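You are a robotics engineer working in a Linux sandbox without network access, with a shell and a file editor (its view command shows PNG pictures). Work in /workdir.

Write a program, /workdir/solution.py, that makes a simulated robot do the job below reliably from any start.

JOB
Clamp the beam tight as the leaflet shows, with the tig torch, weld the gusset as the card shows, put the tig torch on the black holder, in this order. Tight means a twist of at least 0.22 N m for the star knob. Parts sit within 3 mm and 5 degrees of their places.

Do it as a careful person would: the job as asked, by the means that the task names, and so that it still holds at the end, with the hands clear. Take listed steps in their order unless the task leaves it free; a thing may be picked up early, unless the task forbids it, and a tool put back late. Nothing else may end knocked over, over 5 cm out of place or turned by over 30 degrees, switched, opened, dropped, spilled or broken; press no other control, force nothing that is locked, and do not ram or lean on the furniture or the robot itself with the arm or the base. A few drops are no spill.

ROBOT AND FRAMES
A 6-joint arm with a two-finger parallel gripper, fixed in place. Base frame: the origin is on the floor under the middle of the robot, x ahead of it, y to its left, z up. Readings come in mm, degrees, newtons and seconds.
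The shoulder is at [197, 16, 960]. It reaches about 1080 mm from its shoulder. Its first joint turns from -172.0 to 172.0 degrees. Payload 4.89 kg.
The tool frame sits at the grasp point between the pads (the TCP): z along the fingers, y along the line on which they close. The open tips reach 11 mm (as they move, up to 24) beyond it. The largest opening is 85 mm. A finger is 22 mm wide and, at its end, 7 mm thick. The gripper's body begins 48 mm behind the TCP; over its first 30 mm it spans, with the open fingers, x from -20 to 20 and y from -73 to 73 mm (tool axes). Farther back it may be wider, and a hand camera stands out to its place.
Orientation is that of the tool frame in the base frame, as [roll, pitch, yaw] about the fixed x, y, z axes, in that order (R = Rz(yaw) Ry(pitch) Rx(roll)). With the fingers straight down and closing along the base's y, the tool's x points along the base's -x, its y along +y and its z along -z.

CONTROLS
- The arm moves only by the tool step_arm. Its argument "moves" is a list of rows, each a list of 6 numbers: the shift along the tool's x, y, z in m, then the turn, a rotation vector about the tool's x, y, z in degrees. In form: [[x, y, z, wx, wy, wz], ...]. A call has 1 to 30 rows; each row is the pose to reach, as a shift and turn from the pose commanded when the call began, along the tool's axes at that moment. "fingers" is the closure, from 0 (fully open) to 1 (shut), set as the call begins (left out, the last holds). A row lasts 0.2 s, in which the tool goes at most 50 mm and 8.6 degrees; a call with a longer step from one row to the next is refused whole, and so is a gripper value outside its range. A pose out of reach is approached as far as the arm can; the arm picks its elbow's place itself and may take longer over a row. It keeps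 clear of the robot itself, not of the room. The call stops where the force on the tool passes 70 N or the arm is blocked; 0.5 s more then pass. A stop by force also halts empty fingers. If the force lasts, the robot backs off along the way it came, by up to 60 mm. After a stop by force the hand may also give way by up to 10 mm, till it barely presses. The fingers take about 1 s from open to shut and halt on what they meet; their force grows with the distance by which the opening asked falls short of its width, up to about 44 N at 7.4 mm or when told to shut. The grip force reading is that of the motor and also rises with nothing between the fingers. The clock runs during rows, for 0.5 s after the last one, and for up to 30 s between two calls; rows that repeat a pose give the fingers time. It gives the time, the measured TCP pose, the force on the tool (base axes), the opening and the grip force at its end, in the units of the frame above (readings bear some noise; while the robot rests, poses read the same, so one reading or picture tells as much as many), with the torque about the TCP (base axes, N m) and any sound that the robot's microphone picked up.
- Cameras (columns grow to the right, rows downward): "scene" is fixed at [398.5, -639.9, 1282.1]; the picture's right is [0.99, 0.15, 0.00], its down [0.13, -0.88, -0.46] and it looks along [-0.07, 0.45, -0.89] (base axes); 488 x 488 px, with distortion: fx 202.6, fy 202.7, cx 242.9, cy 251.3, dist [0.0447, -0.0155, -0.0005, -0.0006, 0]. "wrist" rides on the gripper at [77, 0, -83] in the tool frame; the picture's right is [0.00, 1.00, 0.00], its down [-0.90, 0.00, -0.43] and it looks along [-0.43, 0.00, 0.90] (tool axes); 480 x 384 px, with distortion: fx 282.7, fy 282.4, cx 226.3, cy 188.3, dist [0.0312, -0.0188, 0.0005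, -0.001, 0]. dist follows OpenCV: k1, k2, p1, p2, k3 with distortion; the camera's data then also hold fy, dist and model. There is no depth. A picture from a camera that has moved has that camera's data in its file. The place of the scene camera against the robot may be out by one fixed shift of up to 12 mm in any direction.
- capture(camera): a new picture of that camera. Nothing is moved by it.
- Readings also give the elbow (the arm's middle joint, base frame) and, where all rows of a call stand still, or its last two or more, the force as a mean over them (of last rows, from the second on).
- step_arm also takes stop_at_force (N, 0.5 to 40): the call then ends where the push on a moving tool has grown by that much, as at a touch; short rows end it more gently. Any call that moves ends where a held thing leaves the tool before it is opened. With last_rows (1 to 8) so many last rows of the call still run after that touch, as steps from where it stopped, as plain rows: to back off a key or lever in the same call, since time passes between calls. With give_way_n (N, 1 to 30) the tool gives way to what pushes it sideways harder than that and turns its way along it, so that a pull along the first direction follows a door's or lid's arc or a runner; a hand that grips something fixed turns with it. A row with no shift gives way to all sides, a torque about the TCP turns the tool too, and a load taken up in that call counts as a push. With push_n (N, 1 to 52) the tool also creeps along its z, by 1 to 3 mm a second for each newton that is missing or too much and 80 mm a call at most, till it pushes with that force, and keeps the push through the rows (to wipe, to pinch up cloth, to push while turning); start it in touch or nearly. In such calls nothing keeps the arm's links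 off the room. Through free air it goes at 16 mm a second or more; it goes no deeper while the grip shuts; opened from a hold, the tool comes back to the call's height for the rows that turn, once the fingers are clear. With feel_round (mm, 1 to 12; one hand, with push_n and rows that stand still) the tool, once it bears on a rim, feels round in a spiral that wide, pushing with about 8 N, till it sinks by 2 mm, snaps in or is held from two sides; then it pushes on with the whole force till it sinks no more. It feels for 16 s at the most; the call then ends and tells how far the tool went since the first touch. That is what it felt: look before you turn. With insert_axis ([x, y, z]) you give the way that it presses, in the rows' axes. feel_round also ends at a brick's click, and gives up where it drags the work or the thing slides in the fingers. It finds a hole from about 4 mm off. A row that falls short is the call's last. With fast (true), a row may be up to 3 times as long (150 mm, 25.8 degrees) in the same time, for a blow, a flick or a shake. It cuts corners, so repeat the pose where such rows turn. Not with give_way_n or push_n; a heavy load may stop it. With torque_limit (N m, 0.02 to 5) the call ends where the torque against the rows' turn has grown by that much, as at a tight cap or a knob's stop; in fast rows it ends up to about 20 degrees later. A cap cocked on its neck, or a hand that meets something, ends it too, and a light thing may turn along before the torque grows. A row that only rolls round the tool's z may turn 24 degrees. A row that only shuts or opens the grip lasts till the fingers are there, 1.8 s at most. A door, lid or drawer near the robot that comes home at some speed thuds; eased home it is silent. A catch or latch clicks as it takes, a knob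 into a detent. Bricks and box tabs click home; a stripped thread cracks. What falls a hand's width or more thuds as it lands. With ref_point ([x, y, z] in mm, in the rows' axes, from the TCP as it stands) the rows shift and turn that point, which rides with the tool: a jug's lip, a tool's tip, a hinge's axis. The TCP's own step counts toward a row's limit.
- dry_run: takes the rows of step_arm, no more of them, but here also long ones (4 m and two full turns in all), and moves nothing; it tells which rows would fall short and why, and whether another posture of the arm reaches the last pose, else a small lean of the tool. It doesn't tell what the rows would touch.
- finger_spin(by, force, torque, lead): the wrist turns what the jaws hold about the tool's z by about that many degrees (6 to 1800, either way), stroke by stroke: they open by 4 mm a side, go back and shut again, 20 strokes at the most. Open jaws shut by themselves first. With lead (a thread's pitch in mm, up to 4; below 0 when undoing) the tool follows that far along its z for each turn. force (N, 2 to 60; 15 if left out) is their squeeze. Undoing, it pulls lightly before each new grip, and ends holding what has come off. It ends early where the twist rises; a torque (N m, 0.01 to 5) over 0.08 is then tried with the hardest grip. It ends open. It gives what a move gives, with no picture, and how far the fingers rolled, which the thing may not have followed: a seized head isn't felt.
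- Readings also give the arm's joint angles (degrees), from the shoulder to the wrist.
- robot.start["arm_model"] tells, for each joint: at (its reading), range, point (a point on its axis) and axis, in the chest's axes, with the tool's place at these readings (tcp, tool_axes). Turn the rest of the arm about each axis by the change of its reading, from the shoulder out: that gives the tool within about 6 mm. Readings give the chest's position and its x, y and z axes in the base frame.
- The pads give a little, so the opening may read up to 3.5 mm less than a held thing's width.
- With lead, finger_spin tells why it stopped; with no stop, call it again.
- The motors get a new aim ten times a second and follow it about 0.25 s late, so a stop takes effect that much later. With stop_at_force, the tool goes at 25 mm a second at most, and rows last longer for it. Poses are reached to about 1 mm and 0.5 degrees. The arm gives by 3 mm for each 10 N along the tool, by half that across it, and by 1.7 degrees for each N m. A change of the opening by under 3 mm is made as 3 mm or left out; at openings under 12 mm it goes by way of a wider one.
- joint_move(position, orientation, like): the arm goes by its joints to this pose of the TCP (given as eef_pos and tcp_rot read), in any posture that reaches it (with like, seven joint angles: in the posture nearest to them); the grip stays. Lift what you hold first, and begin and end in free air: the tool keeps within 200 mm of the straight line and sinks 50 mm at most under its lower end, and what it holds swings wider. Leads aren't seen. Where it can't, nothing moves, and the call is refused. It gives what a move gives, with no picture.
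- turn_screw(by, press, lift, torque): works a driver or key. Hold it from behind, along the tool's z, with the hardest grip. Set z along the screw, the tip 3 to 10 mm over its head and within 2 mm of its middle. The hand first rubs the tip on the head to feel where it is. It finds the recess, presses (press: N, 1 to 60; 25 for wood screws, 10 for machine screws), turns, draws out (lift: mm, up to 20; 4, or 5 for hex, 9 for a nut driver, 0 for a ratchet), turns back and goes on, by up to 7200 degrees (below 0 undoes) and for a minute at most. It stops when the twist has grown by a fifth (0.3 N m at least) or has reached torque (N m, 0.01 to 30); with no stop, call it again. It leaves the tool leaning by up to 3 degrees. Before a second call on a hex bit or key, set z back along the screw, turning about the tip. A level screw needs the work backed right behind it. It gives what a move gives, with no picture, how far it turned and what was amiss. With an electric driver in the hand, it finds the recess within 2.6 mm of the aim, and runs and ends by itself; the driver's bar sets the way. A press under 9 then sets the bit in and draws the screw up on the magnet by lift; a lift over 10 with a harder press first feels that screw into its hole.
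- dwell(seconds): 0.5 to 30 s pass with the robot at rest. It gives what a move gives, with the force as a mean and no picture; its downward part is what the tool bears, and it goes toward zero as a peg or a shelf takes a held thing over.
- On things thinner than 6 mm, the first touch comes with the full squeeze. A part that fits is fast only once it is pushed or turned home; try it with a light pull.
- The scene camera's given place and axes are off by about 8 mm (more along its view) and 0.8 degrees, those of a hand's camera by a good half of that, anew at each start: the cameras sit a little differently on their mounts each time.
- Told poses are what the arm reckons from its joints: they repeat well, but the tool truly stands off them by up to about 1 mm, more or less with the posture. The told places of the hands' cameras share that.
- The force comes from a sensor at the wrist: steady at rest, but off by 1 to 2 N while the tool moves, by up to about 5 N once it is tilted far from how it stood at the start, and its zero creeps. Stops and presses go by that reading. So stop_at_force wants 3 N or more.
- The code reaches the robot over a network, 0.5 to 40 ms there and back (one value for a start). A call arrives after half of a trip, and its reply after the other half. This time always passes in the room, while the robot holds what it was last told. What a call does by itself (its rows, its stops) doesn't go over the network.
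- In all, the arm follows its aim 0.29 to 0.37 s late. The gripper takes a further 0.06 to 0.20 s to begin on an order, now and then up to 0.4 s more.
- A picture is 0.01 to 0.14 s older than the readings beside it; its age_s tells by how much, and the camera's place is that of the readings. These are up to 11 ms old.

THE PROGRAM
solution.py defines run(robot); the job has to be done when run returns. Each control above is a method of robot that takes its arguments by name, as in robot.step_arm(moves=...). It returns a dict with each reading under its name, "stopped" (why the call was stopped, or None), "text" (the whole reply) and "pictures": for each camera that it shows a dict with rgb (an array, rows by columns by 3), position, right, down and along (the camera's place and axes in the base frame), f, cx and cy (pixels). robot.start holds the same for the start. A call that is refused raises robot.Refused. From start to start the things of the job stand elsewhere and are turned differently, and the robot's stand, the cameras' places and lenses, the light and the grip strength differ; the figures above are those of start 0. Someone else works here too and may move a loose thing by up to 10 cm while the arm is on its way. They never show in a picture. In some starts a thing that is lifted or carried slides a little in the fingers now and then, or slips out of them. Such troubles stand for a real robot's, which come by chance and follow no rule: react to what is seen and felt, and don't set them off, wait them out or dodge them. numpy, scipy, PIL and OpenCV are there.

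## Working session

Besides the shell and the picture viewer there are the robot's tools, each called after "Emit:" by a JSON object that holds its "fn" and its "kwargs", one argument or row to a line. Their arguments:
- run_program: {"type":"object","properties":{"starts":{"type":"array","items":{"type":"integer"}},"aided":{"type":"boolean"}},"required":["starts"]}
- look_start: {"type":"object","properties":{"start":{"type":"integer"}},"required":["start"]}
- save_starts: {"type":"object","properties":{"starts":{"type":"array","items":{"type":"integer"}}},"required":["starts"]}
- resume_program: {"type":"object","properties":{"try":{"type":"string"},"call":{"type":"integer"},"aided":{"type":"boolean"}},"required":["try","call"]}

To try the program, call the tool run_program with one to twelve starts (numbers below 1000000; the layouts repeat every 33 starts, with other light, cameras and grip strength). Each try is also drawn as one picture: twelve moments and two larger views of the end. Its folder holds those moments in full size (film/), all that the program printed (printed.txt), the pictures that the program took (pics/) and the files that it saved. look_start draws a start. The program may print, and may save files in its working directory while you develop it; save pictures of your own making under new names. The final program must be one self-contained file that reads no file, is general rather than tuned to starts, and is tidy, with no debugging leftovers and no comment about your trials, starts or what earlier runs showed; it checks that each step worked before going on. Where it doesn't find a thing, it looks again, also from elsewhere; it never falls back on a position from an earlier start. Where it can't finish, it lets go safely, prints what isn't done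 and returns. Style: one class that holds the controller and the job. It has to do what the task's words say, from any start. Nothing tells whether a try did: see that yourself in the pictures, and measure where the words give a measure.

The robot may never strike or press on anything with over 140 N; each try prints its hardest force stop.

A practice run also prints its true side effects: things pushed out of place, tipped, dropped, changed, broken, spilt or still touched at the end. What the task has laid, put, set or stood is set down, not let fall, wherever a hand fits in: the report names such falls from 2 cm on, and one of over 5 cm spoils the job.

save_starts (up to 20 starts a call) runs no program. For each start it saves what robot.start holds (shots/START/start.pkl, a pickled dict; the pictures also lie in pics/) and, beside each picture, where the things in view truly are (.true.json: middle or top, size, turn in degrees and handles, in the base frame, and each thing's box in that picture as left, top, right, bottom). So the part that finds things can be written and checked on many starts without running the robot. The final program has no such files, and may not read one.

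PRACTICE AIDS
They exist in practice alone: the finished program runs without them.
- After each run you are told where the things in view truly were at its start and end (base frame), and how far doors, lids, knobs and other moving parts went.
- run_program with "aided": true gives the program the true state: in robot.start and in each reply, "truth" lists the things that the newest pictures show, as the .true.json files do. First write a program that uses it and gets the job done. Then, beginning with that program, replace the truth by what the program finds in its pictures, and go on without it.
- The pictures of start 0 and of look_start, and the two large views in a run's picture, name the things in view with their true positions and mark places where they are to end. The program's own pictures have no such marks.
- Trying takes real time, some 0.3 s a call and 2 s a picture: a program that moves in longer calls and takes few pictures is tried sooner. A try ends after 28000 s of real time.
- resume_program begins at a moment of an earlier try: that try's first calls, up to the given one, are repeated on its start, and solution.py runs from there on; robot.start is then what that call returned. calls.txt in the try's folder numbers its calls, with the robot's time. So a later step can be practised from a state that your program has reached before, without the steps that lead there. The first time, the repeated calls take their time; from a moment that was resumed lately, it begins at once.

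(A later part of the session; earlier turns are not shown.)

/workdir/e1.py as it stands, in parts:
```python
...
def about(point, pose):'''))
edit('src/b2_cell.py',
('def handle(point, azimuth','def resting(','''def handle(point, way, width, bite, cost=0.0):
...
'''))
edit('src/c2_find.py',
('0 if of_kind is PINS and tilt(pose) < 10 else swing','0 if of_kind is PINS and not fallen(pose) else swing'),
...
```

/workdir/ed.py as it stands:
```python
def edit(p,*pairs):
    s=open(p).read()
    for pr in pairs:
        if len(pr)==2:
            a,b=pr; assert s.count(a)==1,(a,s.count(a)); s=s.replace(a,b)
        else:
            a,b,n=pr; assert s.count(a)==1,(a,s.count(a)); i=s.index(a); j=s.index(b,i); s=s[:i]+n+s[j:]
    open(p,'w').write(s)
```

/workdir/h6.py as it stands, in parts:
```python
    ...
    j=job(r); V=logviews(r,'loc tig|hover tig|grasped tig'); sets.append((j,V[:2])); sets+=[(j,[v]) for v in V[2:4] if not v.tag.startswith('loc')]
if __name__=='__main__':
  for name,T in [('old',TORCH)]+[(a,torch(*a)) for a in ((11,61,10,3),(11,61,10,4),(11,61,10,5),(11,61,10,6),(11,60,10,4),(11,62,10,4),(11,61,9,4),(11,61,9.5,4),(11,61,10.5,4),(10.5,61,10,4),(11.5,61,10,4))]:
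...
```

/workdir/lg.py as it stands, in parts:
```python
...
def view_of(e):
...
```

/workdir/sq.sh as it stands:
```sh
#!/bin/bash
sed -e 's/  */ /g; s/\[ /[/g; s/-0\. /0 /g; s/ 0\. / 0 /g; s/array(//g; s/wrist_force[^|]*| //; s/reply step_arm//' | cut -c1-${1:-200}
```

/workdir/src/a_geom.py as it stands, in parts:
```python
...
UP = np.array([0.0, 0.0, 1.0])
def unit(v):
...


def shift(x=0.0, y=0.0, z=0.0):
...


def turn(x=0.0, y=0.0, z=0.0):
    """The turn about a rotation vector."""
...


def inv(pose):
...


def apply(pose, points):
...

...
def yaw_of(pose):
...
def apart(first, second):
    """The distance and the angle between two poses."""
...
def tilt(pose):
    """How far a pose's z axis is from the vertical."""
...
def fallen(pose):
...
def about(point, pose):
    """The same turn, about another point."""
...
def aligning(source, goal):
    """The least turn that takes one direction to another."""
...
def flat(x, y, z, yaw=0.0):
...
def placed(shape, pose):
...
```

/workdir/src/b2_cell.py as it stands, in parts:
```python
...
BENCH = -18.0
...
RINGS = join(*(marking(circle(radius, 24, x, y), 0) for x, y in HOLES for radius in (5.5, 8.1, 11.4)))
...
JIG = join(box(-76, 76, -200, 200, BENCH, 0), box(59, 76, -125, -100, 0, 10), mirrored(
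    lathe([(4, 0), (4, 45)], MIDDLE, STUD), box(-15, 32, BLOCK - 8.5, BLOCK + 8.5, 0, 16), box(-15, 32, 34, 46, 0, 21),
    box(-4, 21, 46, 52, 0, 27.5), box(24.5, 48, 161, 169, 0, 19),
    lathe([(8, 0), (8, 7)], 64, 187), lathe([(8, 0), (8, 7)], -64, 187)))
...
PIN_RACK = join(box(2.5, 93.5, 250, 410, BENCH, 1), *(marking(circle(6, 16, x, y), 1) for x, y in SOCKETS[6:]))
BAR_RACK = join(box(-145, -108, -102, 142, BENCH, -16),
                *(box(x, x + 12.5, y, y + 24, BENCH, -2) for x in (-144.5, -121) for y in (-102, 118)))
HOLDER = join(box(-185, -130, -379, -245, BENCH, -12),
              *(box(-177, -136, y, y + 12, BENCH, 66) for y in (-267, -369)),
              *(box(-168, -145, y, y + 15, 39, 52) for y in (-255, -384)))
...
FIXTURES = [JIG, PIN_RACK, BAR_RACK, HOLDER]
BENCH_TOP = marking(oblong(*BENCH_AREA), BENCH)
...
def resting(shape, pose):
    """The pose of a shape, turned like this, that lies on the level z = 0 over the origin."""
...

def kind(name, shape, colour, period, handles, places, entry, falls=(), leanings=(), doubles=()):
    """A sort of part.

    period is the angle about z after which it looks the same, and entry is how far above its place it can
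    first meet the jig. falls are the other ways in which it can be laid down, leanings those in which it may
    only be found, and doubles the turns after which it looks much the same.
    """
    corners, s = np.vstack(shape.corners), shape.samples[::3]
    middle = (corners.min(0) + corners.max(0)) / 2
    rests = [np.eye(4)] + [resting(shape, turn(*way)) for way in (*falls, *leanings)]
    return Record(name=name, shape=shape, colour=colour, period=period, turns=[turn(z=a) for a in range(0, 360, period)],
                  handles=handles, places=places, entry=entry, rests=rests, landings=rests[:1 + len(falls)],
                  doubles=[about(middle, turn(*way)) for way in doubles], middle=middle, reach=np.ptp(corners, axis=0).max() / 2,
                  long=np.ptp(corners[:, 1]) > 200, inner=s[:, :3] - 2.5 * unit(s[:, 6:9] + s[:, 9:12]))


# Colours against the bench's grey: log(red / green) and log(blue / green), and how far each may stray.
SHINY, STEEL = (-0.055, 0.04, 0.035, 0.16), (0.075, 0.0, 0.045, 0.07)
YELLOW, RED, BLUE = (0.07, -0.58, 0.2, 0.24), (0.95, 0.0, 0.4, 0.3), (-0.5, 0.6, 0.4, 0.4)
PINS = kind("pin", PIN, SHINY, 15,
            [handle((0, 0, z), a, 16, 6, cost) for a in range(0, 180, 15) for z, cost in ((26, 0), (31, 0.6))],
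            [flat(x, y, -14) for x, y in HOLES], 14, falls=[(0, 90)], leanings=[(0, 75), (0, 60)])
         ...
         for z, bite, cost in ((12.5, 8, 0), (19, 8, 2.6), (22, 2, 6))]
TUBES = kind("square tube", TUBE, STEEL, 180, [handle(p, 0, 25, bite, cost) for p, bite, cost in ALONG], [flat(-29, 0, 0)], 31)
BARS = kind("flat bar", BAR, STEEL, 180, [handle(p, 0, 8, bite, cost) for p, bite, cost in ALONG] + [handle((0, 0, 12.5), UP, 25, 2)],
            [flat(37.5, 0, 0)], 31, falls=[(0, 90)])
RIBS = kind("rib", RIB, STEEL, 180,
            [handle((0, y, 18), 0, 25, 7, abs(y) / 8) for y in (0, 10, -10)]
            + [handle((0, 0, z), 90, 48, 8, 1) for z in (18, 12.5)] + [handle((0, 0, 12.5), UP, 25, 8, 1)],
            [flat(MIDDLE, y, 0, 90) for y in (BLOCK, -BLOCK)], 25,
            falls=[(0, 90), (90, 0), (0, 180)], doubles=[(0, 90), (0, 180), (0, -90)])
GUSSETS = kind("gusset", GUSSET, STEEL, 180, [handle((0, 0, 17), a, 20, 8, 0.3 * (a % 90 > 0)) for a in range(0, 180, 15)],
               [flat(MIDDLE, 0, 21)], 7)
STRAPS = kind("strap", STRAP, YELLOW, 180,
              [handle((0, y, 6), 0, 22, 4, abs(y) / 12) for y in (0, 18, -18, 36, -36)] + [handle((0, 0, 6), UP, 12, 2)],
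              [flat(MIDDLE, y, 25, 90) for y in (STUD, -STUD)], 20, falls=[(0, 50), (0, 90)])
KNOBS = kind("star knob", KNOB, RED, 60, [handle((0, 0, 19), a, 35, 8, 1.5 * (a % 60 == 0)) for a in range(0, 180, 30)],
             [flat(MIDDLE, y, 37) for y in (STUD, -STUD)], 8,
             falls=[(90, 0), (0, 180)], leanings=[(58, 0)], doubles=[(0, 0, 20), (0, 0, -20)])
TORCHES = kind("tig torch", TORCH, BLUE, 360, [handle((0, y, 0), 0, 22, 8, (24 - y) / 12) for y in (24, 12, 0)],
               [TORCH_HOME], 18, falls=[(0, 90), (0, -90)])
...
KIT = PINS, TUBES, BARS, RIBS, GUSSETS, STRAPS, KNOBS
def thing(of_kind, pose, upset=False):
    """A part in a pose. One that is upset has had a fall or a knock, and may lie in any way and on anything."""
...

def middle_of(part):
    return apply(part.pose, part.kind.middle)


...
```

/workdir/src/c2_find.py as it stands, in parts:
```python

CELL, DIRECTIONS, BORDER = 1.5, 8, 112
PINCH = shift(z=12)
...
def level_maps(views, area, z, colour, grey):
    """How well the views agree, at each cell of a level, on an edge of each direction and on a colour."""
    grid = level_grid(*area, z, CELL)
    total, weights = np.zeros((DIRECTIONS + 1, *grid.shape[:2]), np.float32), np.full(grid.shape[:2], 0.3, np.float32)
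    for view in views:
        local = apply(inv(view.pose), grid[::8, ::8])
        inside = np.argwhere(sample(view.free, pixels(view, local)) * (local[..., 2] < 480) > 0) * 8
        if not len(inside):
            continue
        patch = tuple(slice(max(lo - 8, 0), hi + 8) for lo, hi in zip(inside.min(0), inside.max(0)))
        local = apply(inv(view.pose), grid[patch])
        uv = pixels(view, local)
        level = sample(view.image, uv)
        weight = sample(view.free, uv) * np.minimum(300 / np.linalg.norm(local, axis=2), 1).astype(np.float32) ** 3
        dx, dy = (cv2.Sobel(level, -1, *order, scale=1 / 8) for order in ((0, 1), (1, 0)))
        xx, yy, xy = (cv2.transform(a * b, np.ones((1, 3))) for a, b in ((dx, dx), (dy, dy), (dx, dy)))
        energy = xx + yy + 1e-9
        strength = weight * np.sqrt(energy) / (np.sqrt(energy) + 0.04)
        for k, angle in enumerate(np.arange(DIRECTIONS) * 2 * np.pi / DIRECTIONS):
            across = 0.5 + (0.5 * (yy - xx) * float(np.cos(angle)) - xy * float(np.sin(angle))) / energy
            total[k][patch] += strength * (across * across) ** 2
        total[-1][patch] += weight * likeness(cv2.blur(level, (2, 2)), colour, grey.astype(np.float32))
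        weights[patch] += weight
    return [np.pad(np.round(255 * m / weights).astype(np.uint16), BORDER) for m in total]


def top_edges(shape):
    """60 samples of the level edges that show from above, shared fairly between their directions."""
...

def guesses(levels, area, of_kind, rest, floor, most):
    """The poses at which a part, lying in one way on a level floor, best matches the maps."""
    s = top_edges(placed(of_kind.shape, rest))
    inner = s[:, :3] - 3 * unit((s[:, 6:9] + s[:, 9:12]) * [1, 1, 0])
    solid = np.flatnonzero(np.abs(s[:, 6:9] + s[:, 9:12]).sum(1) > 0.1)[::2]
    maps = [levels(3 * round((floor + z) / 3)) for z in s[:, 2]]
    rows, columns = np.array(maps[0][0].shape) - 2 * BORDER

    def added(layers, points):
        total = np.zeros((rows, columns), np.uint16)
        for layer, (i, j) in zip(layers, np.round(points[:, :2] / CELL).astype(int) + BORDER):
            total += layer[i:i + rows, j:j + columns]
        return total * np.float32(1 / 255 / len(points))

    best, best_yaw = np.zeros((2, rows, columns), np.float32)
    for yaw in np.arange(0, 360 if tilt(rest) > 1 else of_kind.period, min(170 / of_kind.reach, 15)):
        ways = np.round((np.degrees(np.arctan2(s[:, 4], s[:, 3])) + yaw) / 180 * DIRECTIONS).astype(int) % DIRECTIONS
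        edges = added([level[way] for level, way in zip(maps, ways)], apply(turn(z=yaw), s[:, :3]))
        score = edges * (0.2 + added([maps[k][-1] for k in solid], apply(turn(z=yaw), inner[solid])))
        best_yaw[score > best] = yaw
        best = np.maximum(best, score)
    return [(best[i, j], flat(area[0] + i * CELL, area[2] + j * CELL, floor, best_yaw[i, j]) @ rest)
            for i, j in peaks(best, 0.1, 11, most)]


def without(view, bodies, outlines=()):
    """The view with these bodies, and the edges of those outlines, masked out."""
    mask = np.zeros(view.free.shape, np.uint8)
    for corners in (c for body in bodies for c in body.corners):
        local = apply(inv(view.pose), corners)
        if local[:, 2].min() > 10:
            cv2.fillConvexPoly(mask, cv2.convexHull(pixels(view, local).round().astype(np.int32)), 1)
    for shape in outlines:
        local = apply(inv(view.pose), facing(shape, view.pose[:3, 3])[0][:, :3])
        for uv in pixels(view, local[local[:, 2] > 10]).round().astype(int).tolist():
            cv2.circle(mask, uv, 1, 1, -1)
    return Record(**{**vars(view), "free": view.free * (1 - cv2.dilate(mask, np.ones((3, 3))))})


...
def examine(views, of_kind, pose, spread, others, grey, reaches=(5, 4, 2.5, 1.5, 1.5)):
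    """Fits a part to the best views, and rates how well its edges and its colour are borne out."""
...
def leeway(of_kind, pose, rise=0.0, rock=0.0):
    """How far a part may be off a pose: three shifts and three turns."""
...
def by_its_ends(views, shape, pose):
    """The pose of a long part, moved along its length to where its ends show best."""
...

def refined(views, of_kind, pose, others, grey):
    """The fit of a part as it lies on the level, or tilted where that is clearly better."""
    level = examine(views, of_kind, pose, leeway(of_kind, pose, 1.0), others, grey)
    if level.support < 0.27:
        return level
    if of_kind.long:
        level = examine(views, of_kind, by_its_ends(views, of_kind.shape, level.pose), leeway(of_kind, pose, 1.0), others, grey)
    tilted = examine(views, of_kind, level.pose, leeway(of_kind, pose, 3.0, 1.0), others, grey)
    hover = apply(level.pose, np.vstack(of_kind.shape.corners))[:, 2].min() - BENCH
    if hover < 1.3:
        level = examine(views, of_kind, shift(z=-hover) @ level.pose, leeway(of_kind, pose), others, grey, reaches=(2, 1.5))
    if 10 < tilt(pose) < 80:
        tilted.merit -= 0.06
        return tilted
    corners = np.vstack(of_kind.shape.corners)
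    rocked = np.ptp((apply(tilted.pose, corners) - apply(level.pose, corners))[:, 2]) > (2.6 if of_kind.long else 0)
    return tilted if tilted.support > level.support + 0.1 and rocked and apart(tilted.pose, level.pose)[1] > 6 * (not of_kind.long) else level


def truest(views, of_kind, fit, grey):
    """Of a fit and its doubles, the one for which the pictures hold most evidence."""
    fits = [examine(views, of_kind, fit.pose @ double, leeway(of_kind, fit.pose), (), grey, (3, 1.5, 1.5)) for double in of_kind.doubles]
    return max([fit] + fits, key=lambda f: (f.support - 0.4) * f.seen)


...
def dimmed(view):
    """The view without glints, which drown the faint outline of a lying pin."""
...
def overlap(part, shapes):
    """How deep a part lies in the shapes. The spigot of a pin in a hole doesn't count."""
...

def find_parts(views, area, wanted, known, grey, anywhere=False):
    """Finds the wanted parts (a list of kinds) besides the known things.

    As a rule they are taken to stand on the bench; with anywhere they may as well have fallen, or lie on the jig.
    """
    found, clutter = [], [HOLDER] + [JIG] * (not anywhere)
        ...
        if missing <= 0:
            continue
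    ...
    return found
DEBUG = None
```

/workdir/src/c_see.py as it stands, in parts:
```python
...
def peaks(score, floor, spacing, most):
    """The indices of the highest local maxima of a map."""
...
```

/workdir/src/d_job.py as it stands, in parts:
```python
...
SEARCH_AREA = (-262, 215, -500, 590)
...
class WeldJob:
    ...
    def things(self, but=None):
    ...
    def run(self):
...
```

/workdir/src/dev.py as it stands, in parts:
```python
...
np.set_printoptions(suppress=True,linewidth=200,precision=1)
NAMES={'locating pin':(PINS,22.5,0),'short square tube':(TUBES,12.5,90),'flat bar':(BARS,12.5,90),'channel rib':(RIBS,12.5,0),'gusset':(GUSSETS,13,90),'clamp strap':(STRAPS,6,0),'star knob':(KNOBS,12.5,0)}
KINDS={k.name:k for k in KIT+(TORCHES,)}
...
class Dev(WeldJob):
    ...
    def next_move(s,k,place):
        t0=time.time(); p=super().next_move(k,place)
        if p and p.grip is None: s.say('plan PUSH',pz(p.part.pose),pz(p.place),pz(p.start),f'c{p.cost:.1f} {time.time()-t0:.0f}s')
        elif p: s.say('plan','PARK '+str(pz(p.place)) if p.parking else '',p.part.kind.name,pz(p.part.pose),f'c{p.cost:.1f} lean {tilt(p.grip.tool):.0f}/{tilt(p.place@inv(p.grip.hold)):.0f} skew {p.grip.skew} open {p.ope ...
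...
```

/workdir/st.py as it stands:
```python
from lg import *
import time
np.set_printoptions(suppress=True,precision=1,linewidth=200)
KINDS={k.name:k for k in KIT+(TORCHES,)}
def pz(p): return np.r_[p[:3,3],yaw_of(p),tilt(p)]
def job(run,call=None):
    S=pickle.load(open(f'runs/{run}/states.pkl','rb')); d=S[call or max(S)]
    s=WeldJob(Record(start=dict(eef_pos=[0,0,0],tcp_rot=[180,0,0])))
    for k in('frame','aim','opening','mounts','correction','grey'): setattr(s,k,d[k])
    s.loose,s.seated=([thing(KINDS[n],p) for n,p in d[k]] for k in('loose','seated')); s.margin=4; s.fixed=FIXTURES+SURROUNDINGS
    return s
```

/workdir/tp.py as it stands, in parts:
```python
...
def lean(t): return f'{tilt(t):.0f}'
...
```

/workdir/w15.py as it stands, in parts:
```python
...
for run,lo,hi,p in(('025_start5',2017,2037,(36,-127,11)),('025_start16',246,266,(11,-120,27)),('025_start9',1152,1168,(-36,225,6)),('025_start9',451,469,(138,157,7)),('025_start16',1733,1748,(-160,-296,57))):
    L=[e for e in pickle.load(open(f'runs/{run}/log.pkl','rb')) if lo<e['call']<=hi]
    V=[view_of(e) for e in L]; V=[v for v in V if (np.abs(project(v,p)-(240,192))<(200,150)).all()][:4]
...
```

View /workdir/v/a.png

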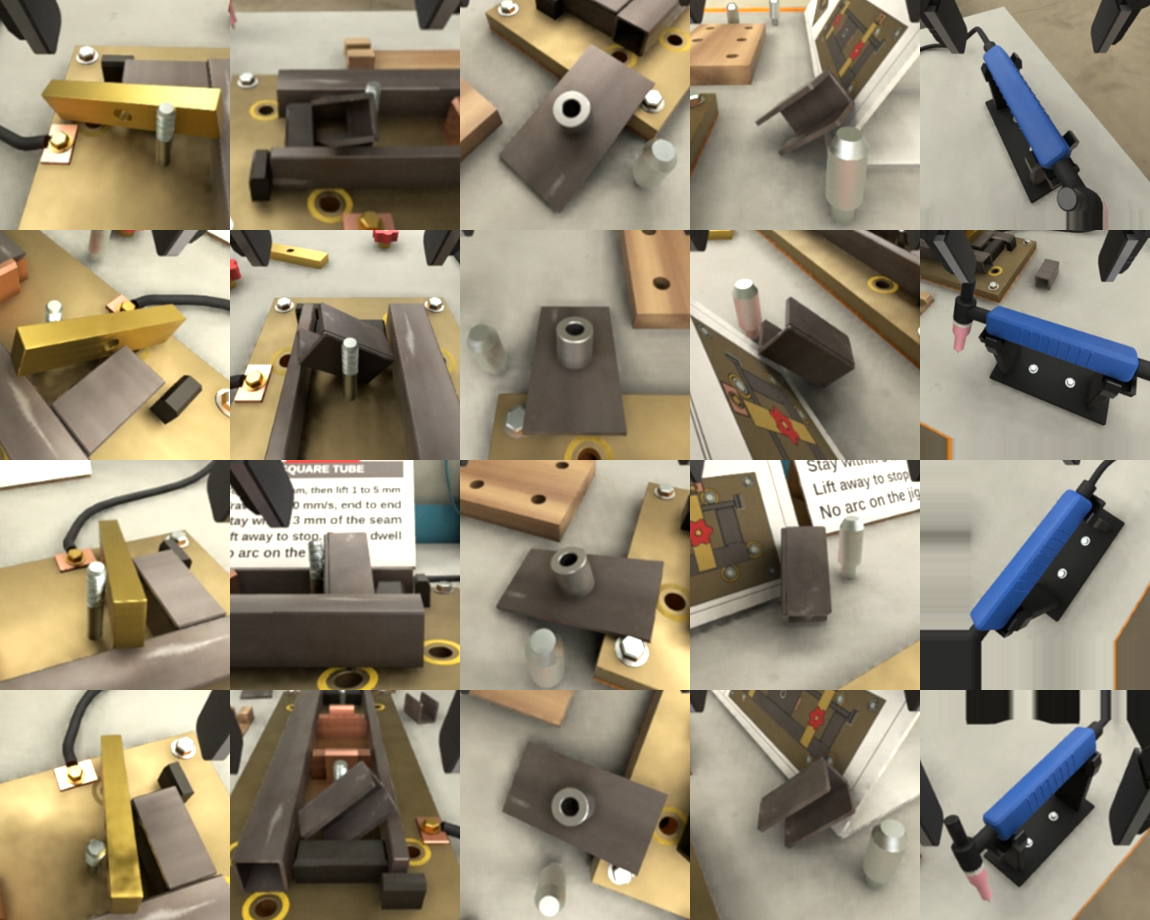

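```bash
cd /workdir; cat > e3.py <<'E'
from ed import edit
edit('src/b2_cell.py',
('def kind(name, shape','# Colours against','''def kind(name, shape, colour, period, most_tilt, handles, places, entry, falls=(), leanings=(), doubles=()):
    """A sort of part.

    period is the angle about z after which it looks the same, most_tilt how far from upright it can seem to be,
    and entry how far above its place it can first meet the jig. falls are the other ways in which it can be
    laid down, leanings those in which it is often found, and doubles the turns after which it looks much the same.
    """
    corners, s = np.vstack(shape.corners), shape.samples[::3]
    middle = (corners.min(0) + corners.max(0)) / 2
    rests = [np.eye(4)] + [resting(shape, turn(*way)) for way in (*falls, *leanings)]
    return Record(name=name, shape=shape, colour=colour, period=period, turns=[turn(z=a) for a in range(0, 360, period)],
                  most_tilt=most_tilt, handles=handles, places=places, entry=entry, rests=rests, landings=rests[:1 + len(falls)],
                  doubles=[about(middle, turn(*way)) for way in doubles], middle=middle, reach=np.ptp(corners, axis=0).max() / 2,
                  long=np.ptp(corners[:, 1]) > 200, inner=s[:, :3] - 2.5 * unit(s[:, 6:9] + s[:, 9:12]))


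'''),
('PIN, SHINY, 15,','PIN, SHINY, 15, 130,'),('TUBE, STEEL, 180,','TUBE, STEEL, 180, 45,'),('BAR, STEEL, 180,','BAR, STEEL, 180, 90,'),
('RIB, STEEL, 180,','RIB, STEEL, 180, 180,'),('GUSSET, STEEL, 180,','GUSSET, STEEL, 180, 70,'),('STRAP, YELLOW, 180,','STRAP, YELLOW, 180, 90,'),
('KNOB, RED, 60,','KNOB, RED, 60, 180,'),('TORCH, BLUE, 360,','TORCH, BLUE, 360, 100,'),
('def middle_of(part)','''def attitudes(of_kind):
    """Poses that between them come near to every way in which a part can lie or lean."""
    k, corners = np.arange(4000), np.vstack(of_kind.shape.corners) - of_kind.middle
    heights, angles = np.linspace(1, np.cos(np.radians(of_kind.most_tilt)), len(k)), k * np.pi * (3 - 5 ** 0.5)
    ups = np.c_[np.c_[np.cos(angles), np.sin(angles)] * np.sqrt(1 - heights ** 2)[:, None], heights]
    ups = ups[np.abs(ups[:, 1]) * of_kind.reach < 34]
    poses, gaps = list(of_kind.rests), np.full(len(ups), np.inf)
    for pose in poses:
        for t in of_kind.turns:
            gaps = np.minimum(gaps, np.abs((ups - (pose @ t)[2, :3]) @ corners[::1 + len(corners) // 60].T).max(1))
        if pose is poses[-1] and gaps.max() > (5.5 if of_kind is not TORCHES else 16):
            poses.append(resting(of_kind.shape, aligning(ups[gaps.argmax()], UP)))
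    return poses


def middle_of(part)'''))
edit('src/c2_find.py',
('CELL, DIRECTIONS, BORDER = 1.5, 8, 112','CELL, LAYER, DIRECTIONS = 1.5, 3, 8'),
('    return [np.pad(np.round(255 * m / weights).astype(np.uint16), BORDER) for m in total]','    return np.round(255 * total / weights).astype(np.uint8)'),
('def guesses(levels','def without(','''def guesses(levels, area, of_kind, rest, floors, most):
    """The poses at which a part, lying in one way on one of these floors, best matches the maps of the levels."""
    s = top_edges(placed(of_kind.shape, rest))
    inner = s[:, :3] - 3 * unit((s[:, 6:9] + s[:, 9:12]) * [1, 1, 0])
    solid = np.flatnonzero(np.abs(s[:, 6:9] + s[:, 9:12]).sum(1) > 0.1)[::2]
    layers, border = np.round(s[:, 2] / LAYER).astype(int), int(np.linalg.norm(s[:, :2], axis=1).max() / CELL) + 4
    maps = {k: np.pad(np.stack([levels(k + round(floor / LAYER)) for floor in floors], -1), ((0, 0), (border,) * 2, (border,) * 2, (0, 0)))
            for k in set(layers)}
    rows, columns = levels(round(floors[0] / LAYER) + layers[0]).shape[1:]

    def added(chosen, channels, points):
        total = np.zeros((rows, columns, len(floors)), np.uint16)
        for k, channel, (i, j) in zip(chosen, channels, np.round(points[:, :2] / CELL).astype(int) + border):
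            total += maps[k][channel, i:i + rows, j:j + columns]
        return total * np.float32(1 / 255 / len(points))

    best, best_yaw = np.zeros((2, rows, columns, len(floors)), np.float32)
    for yaw in np.arange(0, 360 if tilt(rest) > 0.1 else of_kind.period, min(170 / of_kind.reach, 15)):
        ways = np.round((np.degrees(np.arctan2(s[:, 4], s[:, 3])) + yaw) / 180 * DIRECTIONS).astype(int) % DIRECTIONS
        edges = added(layers, ways, apply(turn(z=yaw), s[:, :3]))
        score = edges * (0.2 + added(layers[solid], [-1] * len(solid), apply(turn(z=yaw), inner[solid])))
        best_yaw[score > best] = yaw
        best = np.maximum(best, score)
    return [(best[i, j, k], flat(area[0] + i * CELL, area[2] + j * CELL, floors[k], best_yaw[i, j, k]) @ rest)
            for i, j, k in peaks(best, 0.1, (11, 11, 1), most)]


'''),
('def refined(views','def truest','''def lowest(shape, pose):
    return apply(pose, np.vstack(shape.corners))[:, 2].min()


def refined(views, of_kind, pose, others, grey):
    """The fit of a part as it lies on the level, or tilted where it leans or that is clearly better."""
    leaning = np.abs(pose[2, :3]).max() < 0.9999
    level = examine(views, of_kind, pose, leeway(of_kind, pose, 1 + 2 * leaning, leaning), others, grey)
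    if level.support < 0.27:
        return level
    if of_kind.long:
        level = examine(views, of_kind, by_its_ends(views, of_kind.shape, level.pose), leeway(of_kind, pose, 1.0), others, grey)
    tilted = examine(views, of_kind, level.pose, leeway(of_kind, pose, 3.0, 1.0), others, grey)
    if leaning:
        tilted.merit -= 0.06
        return tilted
    hover = lowest(of_kind.shape, level.pose) - BENCH
    if hover < 1.3:
        level = examine(views, of_kind, shift(z=-hover) @ level.pose, leeway(of_kind, pose), others, grey, reaches=(2, 1.5))
    better = tilted.support > level.support + 0.1 and lowest(of_kind.shape, tilted.pose) > BENCH - 1.5
    return tilted if better and apart(tilted.pose, level.pose)[1] > (1.5 if of_kind.long else 6) else level


'''),
('def truest(views, of_kind, fit, grey):','def truest(views, of_kind, fit, others, grey):'),
('leeway(of_kind, fit.pose), (), grey, (3, 1.5, 1.5))','leeway(of_kind, fit.pose), others, grey, (3, 1.5, 1.5))'),
('def find_parts(views','DEBUG = None','''def likeliest(options, of_kind, count, each):
    """The poses of the count best guesses, with no more than each of them at one spot."""
    poses, spots = [], np.zeros((0, 3))
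    for _, pose in sorted(options, key=lambda guess: -guess[0]):
        spot = apply(pose, of_kind.middle)
        if len(poses) < count and (np.linalg.norm((spots - spot)[:, :2], axis=1) < 15).sum() < each:
            poses, spots = poses + [pose], np.vstack([spots, spot])
    return poses


def find_parts(views, area, wanted, known, grey, anywhere=False):
    """Finds the wanted parts (a list of kinds) besides the known things.

    As a rule they are taken to lie on the bench; with anywhere they may as well lean, or lie on other things.
    """
    found, bodies, outlines = [], [t.body for t in known], [PIN_RACK, BAR_RACK, BENCH_TOP]
    if anywhere:
        views, blockers = [without(v, [], outlines + bodies + [JIG, RINGS, HOLDER]) for v in views], FIXTURES + bodies
    else:
        views, blockers = [without(v, bodies + [JIG, HOLDER], outlines) for v in views], []
    for of_kind, upright in product((TORCHES, STRAPS, KNOBS, GUSSETS, TUBES, BARS, RIBS, PINS), (False,) if anywhere else (True, False)):
        missing = sum(k is of_kind for k in wanted) - sum(t.kind is of_kind for t in found)
        if missing <= 0:
            continue
        clean = [without(v, [t.body for t in found]) for v in views]
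        dim = lru_cache(None)(lambda: [dimmed(v) for v in clean])
        levels = lru_cache(None)(lambda k: level_maps(clean, area, k * LAYER, of_kind.colour, grey))
        rests = attitudes(of_kind) if anywhere else of_kind.rests[:1] if upright else of_kind.rests[1:]
        floors = np.arange(BENCH, 40, 6) if anywhere else [BENCH] + [BENCH + 5] * (of_kind is PINS and upright)
        options = [g for rest in rests for g in guesses(levels, area, of_kind, rest, floors, 2 * missing + 4)]
        fits = [refined(dim() if of_kind is PINS and fallen(pose) else clean, of_kind, pose, blockers, grey)
                for pose in likeliest(options, of_kind, 2 * missing + (26 if anywhere else 7), 12)]
        for fit in sorted(fits, key=lambda f: -f.merit):
            part = thing(of_kind, fit.pose, anywhere)
            depth, height = overlap(part, FIXTURES + [t.body for t in known + found]), lowest(of_kind.shape, fit.pose) - BENCH
            good = missing and fit.sure and depth < 4 and height > -3 and (height < 3 or depth > -8)
            if DEBUG: DEBUG('   ', of_kind.name, apply(fit.pose, of_kind.middle).round(), round(np.degrees(np.arccos(np.clip(fit.pose[2, 2], -1, 1)))), round(yaw_of(fit.pose @ turn(y=-90 * (tilt(fit.pose) > 10)))), f'{fit.support:.2f} {fit.colour:.2f} {fit.seen:.0f}', round(depth, 1), good)
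            if good:
                found.append(thing(of_kind, truest(clean, of_kind, fit, blockers, grey).pose, True) if anywhere else part)
                missing -= 1
    return found
'''))
E
python3 e3.py; cat > tf.py <<'E'
# offline test of the anywhere finder on logged locates: tf.py run:call[:n] ...
from st import *
import sys,re
TN={'locating pin':PINS,'short square tube':TUBES,'flat bar':BARS,'channel rib':RIBS,'gusset':GUSSETS,'clamp strap':STRAPS,'star knob':KNOBS,'tig torch':TORCHES}
G=find_parts.__globals__
_L={}
def case(run,call):
    if run not in _L: _L[run]=pickle.load(open(f'runs/{run}/log.pkl','rb'))
    L=_L[run]; E=[e for e in L if e['call']<=call and e['tag'].startswith('loc')]
    last=E[-1]; E=[e for e in E if e['part'] is last['part']]
    k=KINDS[last['part'][0]]; P=last['part'][1]
    known=[thing(KINDS[n],p) for n,p in E[0]['things'] if not(n==k.name and np.allclose(p,P,atol=1e-6))]
    tr={}
    for e in E:
        for t in e['truth'] or ():
            if TN.get(t['name']) is k and 'centre' in t:
                c=apply(inv(e['frame']),t['centre'])
                if not any(u.kind is k and np.linalg.norm(middle_of(u)-c)<12 for u in known): tr[tuple(c.round(-1))]=(c.round(),t['tilt'])
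    return E,k,P,known,list(tr.values())
def test(run,call,verbose=0,mode='wide'):
    E,k,P,known,tr=case(run,call); V=[view_of(e) for e in E]
    grey=job(run).grey; m=apply(P,k.middle); r=125
    if mode=='close': V=V[:4]; r=25
    elif len(V)>4 and mode=='wide': V=V[4:]
    area=np.clip(np.add.outer(m[:2],(-r,r)).ravel(),np.repeat(SEARCH_AREA[::2],2),np.repeat(SEARCH_AREA[1::2],2))
    out=[]; G['DEBUG']=lambda *a:out.append(a)
    t0=time.time(); f=find_parts(V,area,[k],known,grey,True)
    best=[a for a in out if a[-1]][:1]
    print(run[4:],call,mode,len(V),k.name,'true',[(c.tolist(),t) for c,t in tr],'found',[(middle_of(x).round().tolist(),round(np.degrees(np.arccos(np.clip(x.pose[2,2],-1,1))))) for x in f],best[0][5] if best else '',f'{time.time()-t0:.0f}s',flush=True)
    for a in out[:verbose]: print('   ',*a[2:])
    return V,f
if __name__=='__main__':
    for a in sys.argv[2:]:
        r,c,mode=(a.split(':')+['wide'])[:3]; test(r,int(c),int(sys.argv[1]),mode)
E
export OMP_NUM_THREADS=1; python3 - <<'E'
from st import *
for k in KIT+(TORCHES,):
    t0=time.time(); print(k.name,len(attitudes(k)),round(time.time()-t0,1))
E
(python3 tf.py 4 025_start5:2037 025_start16:266 025_start9:1168:close > v/o1.txt &  python3 tf.py 4 025_start9:469:close 025_start16:1748:close 025_start9:181 > v/o2.txt; wait); cat v/o1.txt v/o2.txt | ./sq.sh 170
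```

```text
pin 7 0.2
square tube 30 0.0
flat bar 39 0.0
rib 76 0.1
gusset 74 0.2
strap 42 0.0
star knob 17 0.2
tig torch 31 0.0
start5 2037 wide 4 strap true [([28.0, -123.0, 24.0], 93)] found [([28.0, -123.0, 23.0], 92)] 0.79 0.61 183 37s
 [28. -123. 23.] 92 73 0.79 0.61 183 0.7 True
 [28. -123. 23.] 87 -106 0.76 0.59 198 8.0 0
 [28. -123. 23.] 88 -106 0.76 0.58 198 8.0 0
 [28. -123. 23.] 88 -106 0.76 0.58 199 8.0 0
start16 266 wide 4 rib true [([11.0, -120.0, 27.0], 90)] found [] 29s
 [-6. -129. 7.] 138 -165 0.37 0.78 70 13.7 False
 [3. -124. 19.] 0 88 0.33 0.70 125 5.1 False
 [-6. -129. 12.] 145 -159 0.33 0.82 97 12.6 False
 [-12. -128. 10.] 47 11 0.25 0.87 93 12.9 False
start9 1168 close 4 gusset true [([-36.0, 225.0, 6.0], 16)] found [([-36.0, 225.0, 6.0], 15)] 0.68 0.40 608 5s
 [-36. 225. 6.] 15 92 0.68 0.40 608 3.8 True
 [-36. 228. 4.] 0 -180 0.32 0.26 549 9.8 0
 [-42. 214. 31.] 70 166 0.14 0.49 492 3.4 0
 [-42. 233. 9.] 35 -38 0.18 0.26 548 10.7 0
start9 469 close 4 rib true [([138.0, 157.0, 7.0], 90)] found [([137.0, 158.0, 7.0], 91)] 0.54 0.51 392 3s
 [137. 158. 7.] 91 59 0.54 0.51 392 -15.8 True
 [138. 158. 10.] 81 60 0.32 0.46 389 3.5 0
 [140. 161. 8.] 43 150 0.25 0.42 337 3.4 0
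 [139. 160. 10.] 107 -121 0.25 0.44 400 3.5 0
start16 1748 close 4 tig torch true [([-160.0, -296.0, 57.0], 25)] found [] 5s
start9 181 wide 6 flat bar true [([-127.0, 20.0, -2.0], 0)] found [([-124.0, 9.0, -6.0], 0)] 0.48 0.57 339 121s
 [-124. 9. -6.] 0 0 0.48 0.57 339 2.2 True
 [-33. 0 25.] 51 -179 0.41 0.85 287 11.1 0
 [-33. 0 25.] 51 -179 0.41 0.85 288 11.1 0
 [-33. 0 25.] 52 -179 0.41 0.84 288 11.1 0
```

```bash
cd /workdir && ls && wc -l src/*.py && cat mk.sh && ls runs | tail -20
```

```text
base.py
cal.pkl
cal0.py
camu.py
ch.sh
dd.sh
dump.py
dump2.py
e1.py
e2.py
e3.py
ed.py
h1.py
h2.py
h3.py
h4.py
h5.py
h6.py
h7.py
h8.py
he1.npy
ik0.py
lay.py
lg.py
lv.py
m1.py
m2.py
mk.sh
mont.py
off.py
par.sh
pics
rep.sh
res.py
rot.py
runs
shots
show.sh
solution.py
sq.sh
src
src_bak1
st.py
start0
t10.py
t11.py
t12.py
t13.py
t14.py
t15.py
t16.py
t2.py
t3.py
t4.py
t5.py
t6.py
t7.py
t8.py
t9.py
t_cal.py
t_ik.py
tb.py
tf.py
tp.py
tp2.py
tp3.py
v
views.py
w1.py
w10.py
w11.py
w12.py
w13.py
w14.py
w15.py
w2.py
w3.py
w4.py
w5.py
w6.py
w7.py
w8.py
w9.py
   223 src/a_geom.py
   189 src/b2_cell.py
   105 src/b_arm.py
   257 src/c2_find.py
   197 src/c_see.py
   755 src/d_job.py
   109 src/d_job0.py
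   242 src/d_job1.py
   103 src/dev.py
    29 src/explore1.py
    13 src/run1.py
    23 src/run2.py
    30 src/run3.py
    22 src/run4.py
    58 src/run5.py
    29 src/x1.py
    17 src/x2.py
    18 src/x3.py
    43 src/x4.py
     2 src/x5.py
     4 src/z_main.py
  2468 total
#!/bin/bash
cd /workdir/src; cat a_geom.py b_arm.py b2_cell.py c_see.py c2_find.py d_job.py "$@" > ../solution.py; cd ..; python3 -c "import solution"
019_start22
019_start31
019_start4
020_start31
021_start9
022_start18
022_start2
022_start22
022_start24
022_start31
022_start4
023_start22
024_start70
024_start84
024_start88
024_start93
025_start15
025_start16
025_start5
025_start9
```

```bash
cd /workdir && cat src/a_geom.py
```

```text
"""Builds the short beam in its jig as the leaflet shows, welds the gusset and puts the torch back.

Lengths are in mm, angles in degrees, poses are 4x4 matrices. The jig frame has its origin in the
middle of the plate's top, x across the plate away from the robot, y along it and z up.
"""
from functools import lru_cache
from itertools import chain, combinations, islice, permutations, product
from types import SimpleNamespace as Record

import cv2
import numpy as np
from scipy import ndimage
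from scipy.optimize import least_squares
from scipy.spatial.transform import Rotation

# ---------------------------------------------------------------------------------------- poses

UP = np.array([0.0, 0.0, 1.0])


def unit(v):
    v = np.asarray(v, float)
    return v / np.maximum(np.linalg.norm(v, axis=-1, keepdims=True), 1e-9)


def shift(x=0.0, y=0.0, z=0.0):
    pose = np.eye(4)
    pose[:3, 3] = x, y, z
    return pose


def turn(x=0.0, y=0.0, z=0.0):
    """The turn about a rotation vector."""
    pose = np.eye(4)
    pose[:3, :3] = Rotation.from_rotvec([x, y, z], degrees=True).as_matrix()
    return pose


def inv(pose):
    return np.linalg.inv(pose)


def apply(pose, points):
    return np.asarray(points, float) @ pose[:3, :3].T + pose[:3, 3]


def twist(pose):
    """A pose as its shift and rotation vector."""
    return np.r_[pose[:3, 3], Rotation.from_matrix(pose[:3, :3]).as_rotvec(degrees=True)]


def untwist(six):
    return shift(*six[:3]) @ turn(*six[3:])


def yaw_of(pose):
    return np.degrees(np.arctan2(pose[1, 0], pose[0, 0]))


def wrap(angle, period=360.0):
    return (angle + period / 2) % period - period / 2


def apart(first, second):
    """The distance and the angle between two poses."""
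    return np.linalg.norm(twist(inv(first) @ second).reshape(2, 3), axis=1)


def tilt(pose):
    """How far a pose's z axis is from the vertical."""
    return np.degrees(np.arccos(min(abs(pose[2, 2]), 1.0)))


def fallen(pose):
    return pose[2, 2] < 0.985


def withdrawn(tool, distance):
    """A tool pose drawn up by a distance, along its pads."""
    return shift(*distance * unit(UP - tool[2, 1] * tool[:3, 1])) @ tool


def about(point, pose):
    """The same turn, about another point."""
    return shift(*point) @ pose @ shift(*-np.asarray(point))


def aligning(source, goal):
    """The least turn that takes one direction to another."""
    axis = np.cross(source, goal)
    return turn(*unit(axis) * np.degrees(np.arctan2(np.linalg.norm(axis), np.dot(source, goal))))


def line(start, goal, step):
    """The poses on the straight way from one pose to another, at most step mm and 6 degrees apart."""
    way = twist(inv(start) @ goal)
    count = int(max(apart(start, goal) / (step, 6))) + 1
    return [start @ untwist(way * (k + 1) / count) for k in range(count)]


def mean_pose(poses):
    return poses[0] @ untwist(np.mean([twist(inv(poses[0]) @ p) for p in poses], 0))


def flat(x, y, z, yaw=0.0):
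    return shift(x, y, z) @ turn(z=yaw)


def hand(x, y, z, heading=0.0, lean=0.0):
    """A tool pose, fingers down. The camera looks toward heading; lean swings its view down."""
    return flat(x, y, z, heading) @ turn(y=180 + lean)


# --------------------------------------------------------------------------------------- shapes
# A shape is a set of convex solids (as planes) with sample points on their edges. Each sample
# holds: point, tangent, the normals of the two faces that meet there, and whether it is smooth.


def shape_of(samples, solids, corners):
    bounds = np.reshape([(c.min(0), c.max(0)) for c in corners], (-1, 2, 3))
    return Record(samples=samples, solids=solids, corners=corners, bounds=bounds)


def edge(a, b, n1, n2, smooth=0.0, step=2.5):
    a, b = np.asarray(a, float), np.asarray(b, float)
    count = max(1, int(round(np.linalg.norm(b - a) / step)))
    points = a + (np.arange(count)[:, None] + 0.5) / count * (b - a)
    return np.c_[points, np.tile(np.r_[unit(b - a), n1, n2, smooth], (count, 1))]


def loft(rings, smooth=False, step=2.5):
    """The convex solid through a stack of (outline, z); the outlines run counterclockwise."""
    rings = [np.c_[np.asarray(outline, float), np.full(len(outline), z)] for outline, z in rings]
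    count = len(rings[0])
    sides = [unit(np.cross(np.roll(lo, -1, 0) - lo, hi - lo)) for lo, hi in zip(rings, rings[1:])]
    faces = [np.tile([0, 0, -1.0], (count, 1)), *sides, np.tile([0, 0, 1.0], (count, 1))]
    samples = []
    for k, ring in enumerate(rings):
        for i in range(count):
            samples.append(edge(ring[i], ring[(i + 1) % count], faces[k][i], faces[k + 1][i], 0, step))
            if k < len(sides):
                samples.append(edge(ring[i], rings[k + 1][i], sides[k][i - 1], sides[k][i], smooth, step))
    planes = [np.c_[n, (n * ring).sum(1)] for n, ring in zip(sides, rings)]
    planes.append([[0, 0, -1, -rings[0][0, 2]], [0, 0, 1, rings[-1][0, 2]]])
    return shape_of(np.vstack(samples), [np.vstack(planes)], [np.vstack(rings)])


def oblong(x0, x1, y0, y1):
    return [(x0, y0), (x1, y0), (x1, y1), (x0, y1)]


def circle(radius, count=24, x=0.0, y=0.0):
    angles = np.arange(count) * 2 * np.pi / count
    return np.c_[x + radius * np.cos(angles), y + radius * np.sin(angles)]


def box(x0, x1, y0, y1, z0, z1, step=2.5):
    outline = oblong(x0, x1, y0, y1)
    return loft([(outline, z0), (outline, z1)], step=step)


def lathe(profile, x=0.0, y=0.0):
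    """A convex solid of revolution from (radius, z) pairs."""
    return loft([(circle(radius, 24, x, y), z) for radius, z in profile], smooth=True)


def rounded_box(x, y, z, radius):
    """A box that reaches x, y and z to either side, with all its edges rounded."""
    arc = circle(radius, 12)[:4]
    rings = [([(i * (x - radius + size * a / radius), j * (y - radius + size * b / radius))
               for i, j in ((1, 1), (-1, 1), (-1, -1), (1, -1)) for a, b in arc[::i * j]], side * (z - radius + height))
             for side in (-1, 1) for size, height in np.maximum(arc, (0.3, 0))[::side]]
    return loft(rings)


def outlined(shape):
    """The shape with no edges but its outline."""
    return shape_of(np.c_[shape.samples[:, :12], np.ones(len(shape.samples))], shape.solids, shape.corners)


def cable(radius, *points):
    """A chain of square rods through the points."""
    return join(*(placed(box(-radius, radius, -radius, radius, -2, np.linalg.norm(way) + 2, 99), shift(*a) @ aligning(UP, unit(way)))
                  for a, way in zip(points, np.diff(points, axis=0))))


def marking(outline, z):
    """An outline on a level face: a painted ring or the mouth of a hole."""
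    ring = np.c_[np.asarray(outline, float), np.full(len(outline), z)]
    samples = [edge(a, b, (0, 0, 1), (0, 0, -1)) for a, b in zip(ring, np.roll(ring, -1, 0))]
    return shape_of(np.vstack(samples), [], [])


def filled(surface, *pieces):
    """A shape with the edges of a surface that isn't convex, and convex pieces as its body."""
    body = join(*pieces)
    return shape_of(surface.samples, body.solids, body.corners)


def join(*shapes):
    return shape_of(np.vstack([s.samples for s in shapes]), [p for s in shapes for p in s.solids],
                    [c for s in shapes for c in s.corners])


def placed(shape, pose):
    s, rot = shape.samples, pose[:3, :3]
    samples = np.c_[apply(pose, s[:, :3]), s[:, 3:6] @ rot.T, s[:, 6:9] @ rot.T, s[:, 9:12] @ rot.T, s[:, 12]]
    solids = [np.c_[p[:, :3] @ rot.T, p[:, 3] + p[:, :3] @ rot.T @ pose[:3, 3]] for p in shape.solids]
    return shape_of(samples, solids, [apply(pose, c) for c in shape.corners])


def hidden(points, eye, solids, grow=-0.3):
    """Which points have one of the solids between them and the eye."""
    rays = eye - points
    out = np.zeros(len(points), bool)
    for planes in solids:
        slope = rays @ planes[:, :3].T
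        slope[np.abs(slope) < 1e-9] = 1e-9
        reach = (planes[:, 3] + grow - points @ planes[:, :3].T) / slope
        enter = np.where(slope < 0, reach, 0).max(1)
        leave = np.where(slope > 0, reach, 1).min(1)
        out |= np.maximum(enter, 0) < leave
    return out
```

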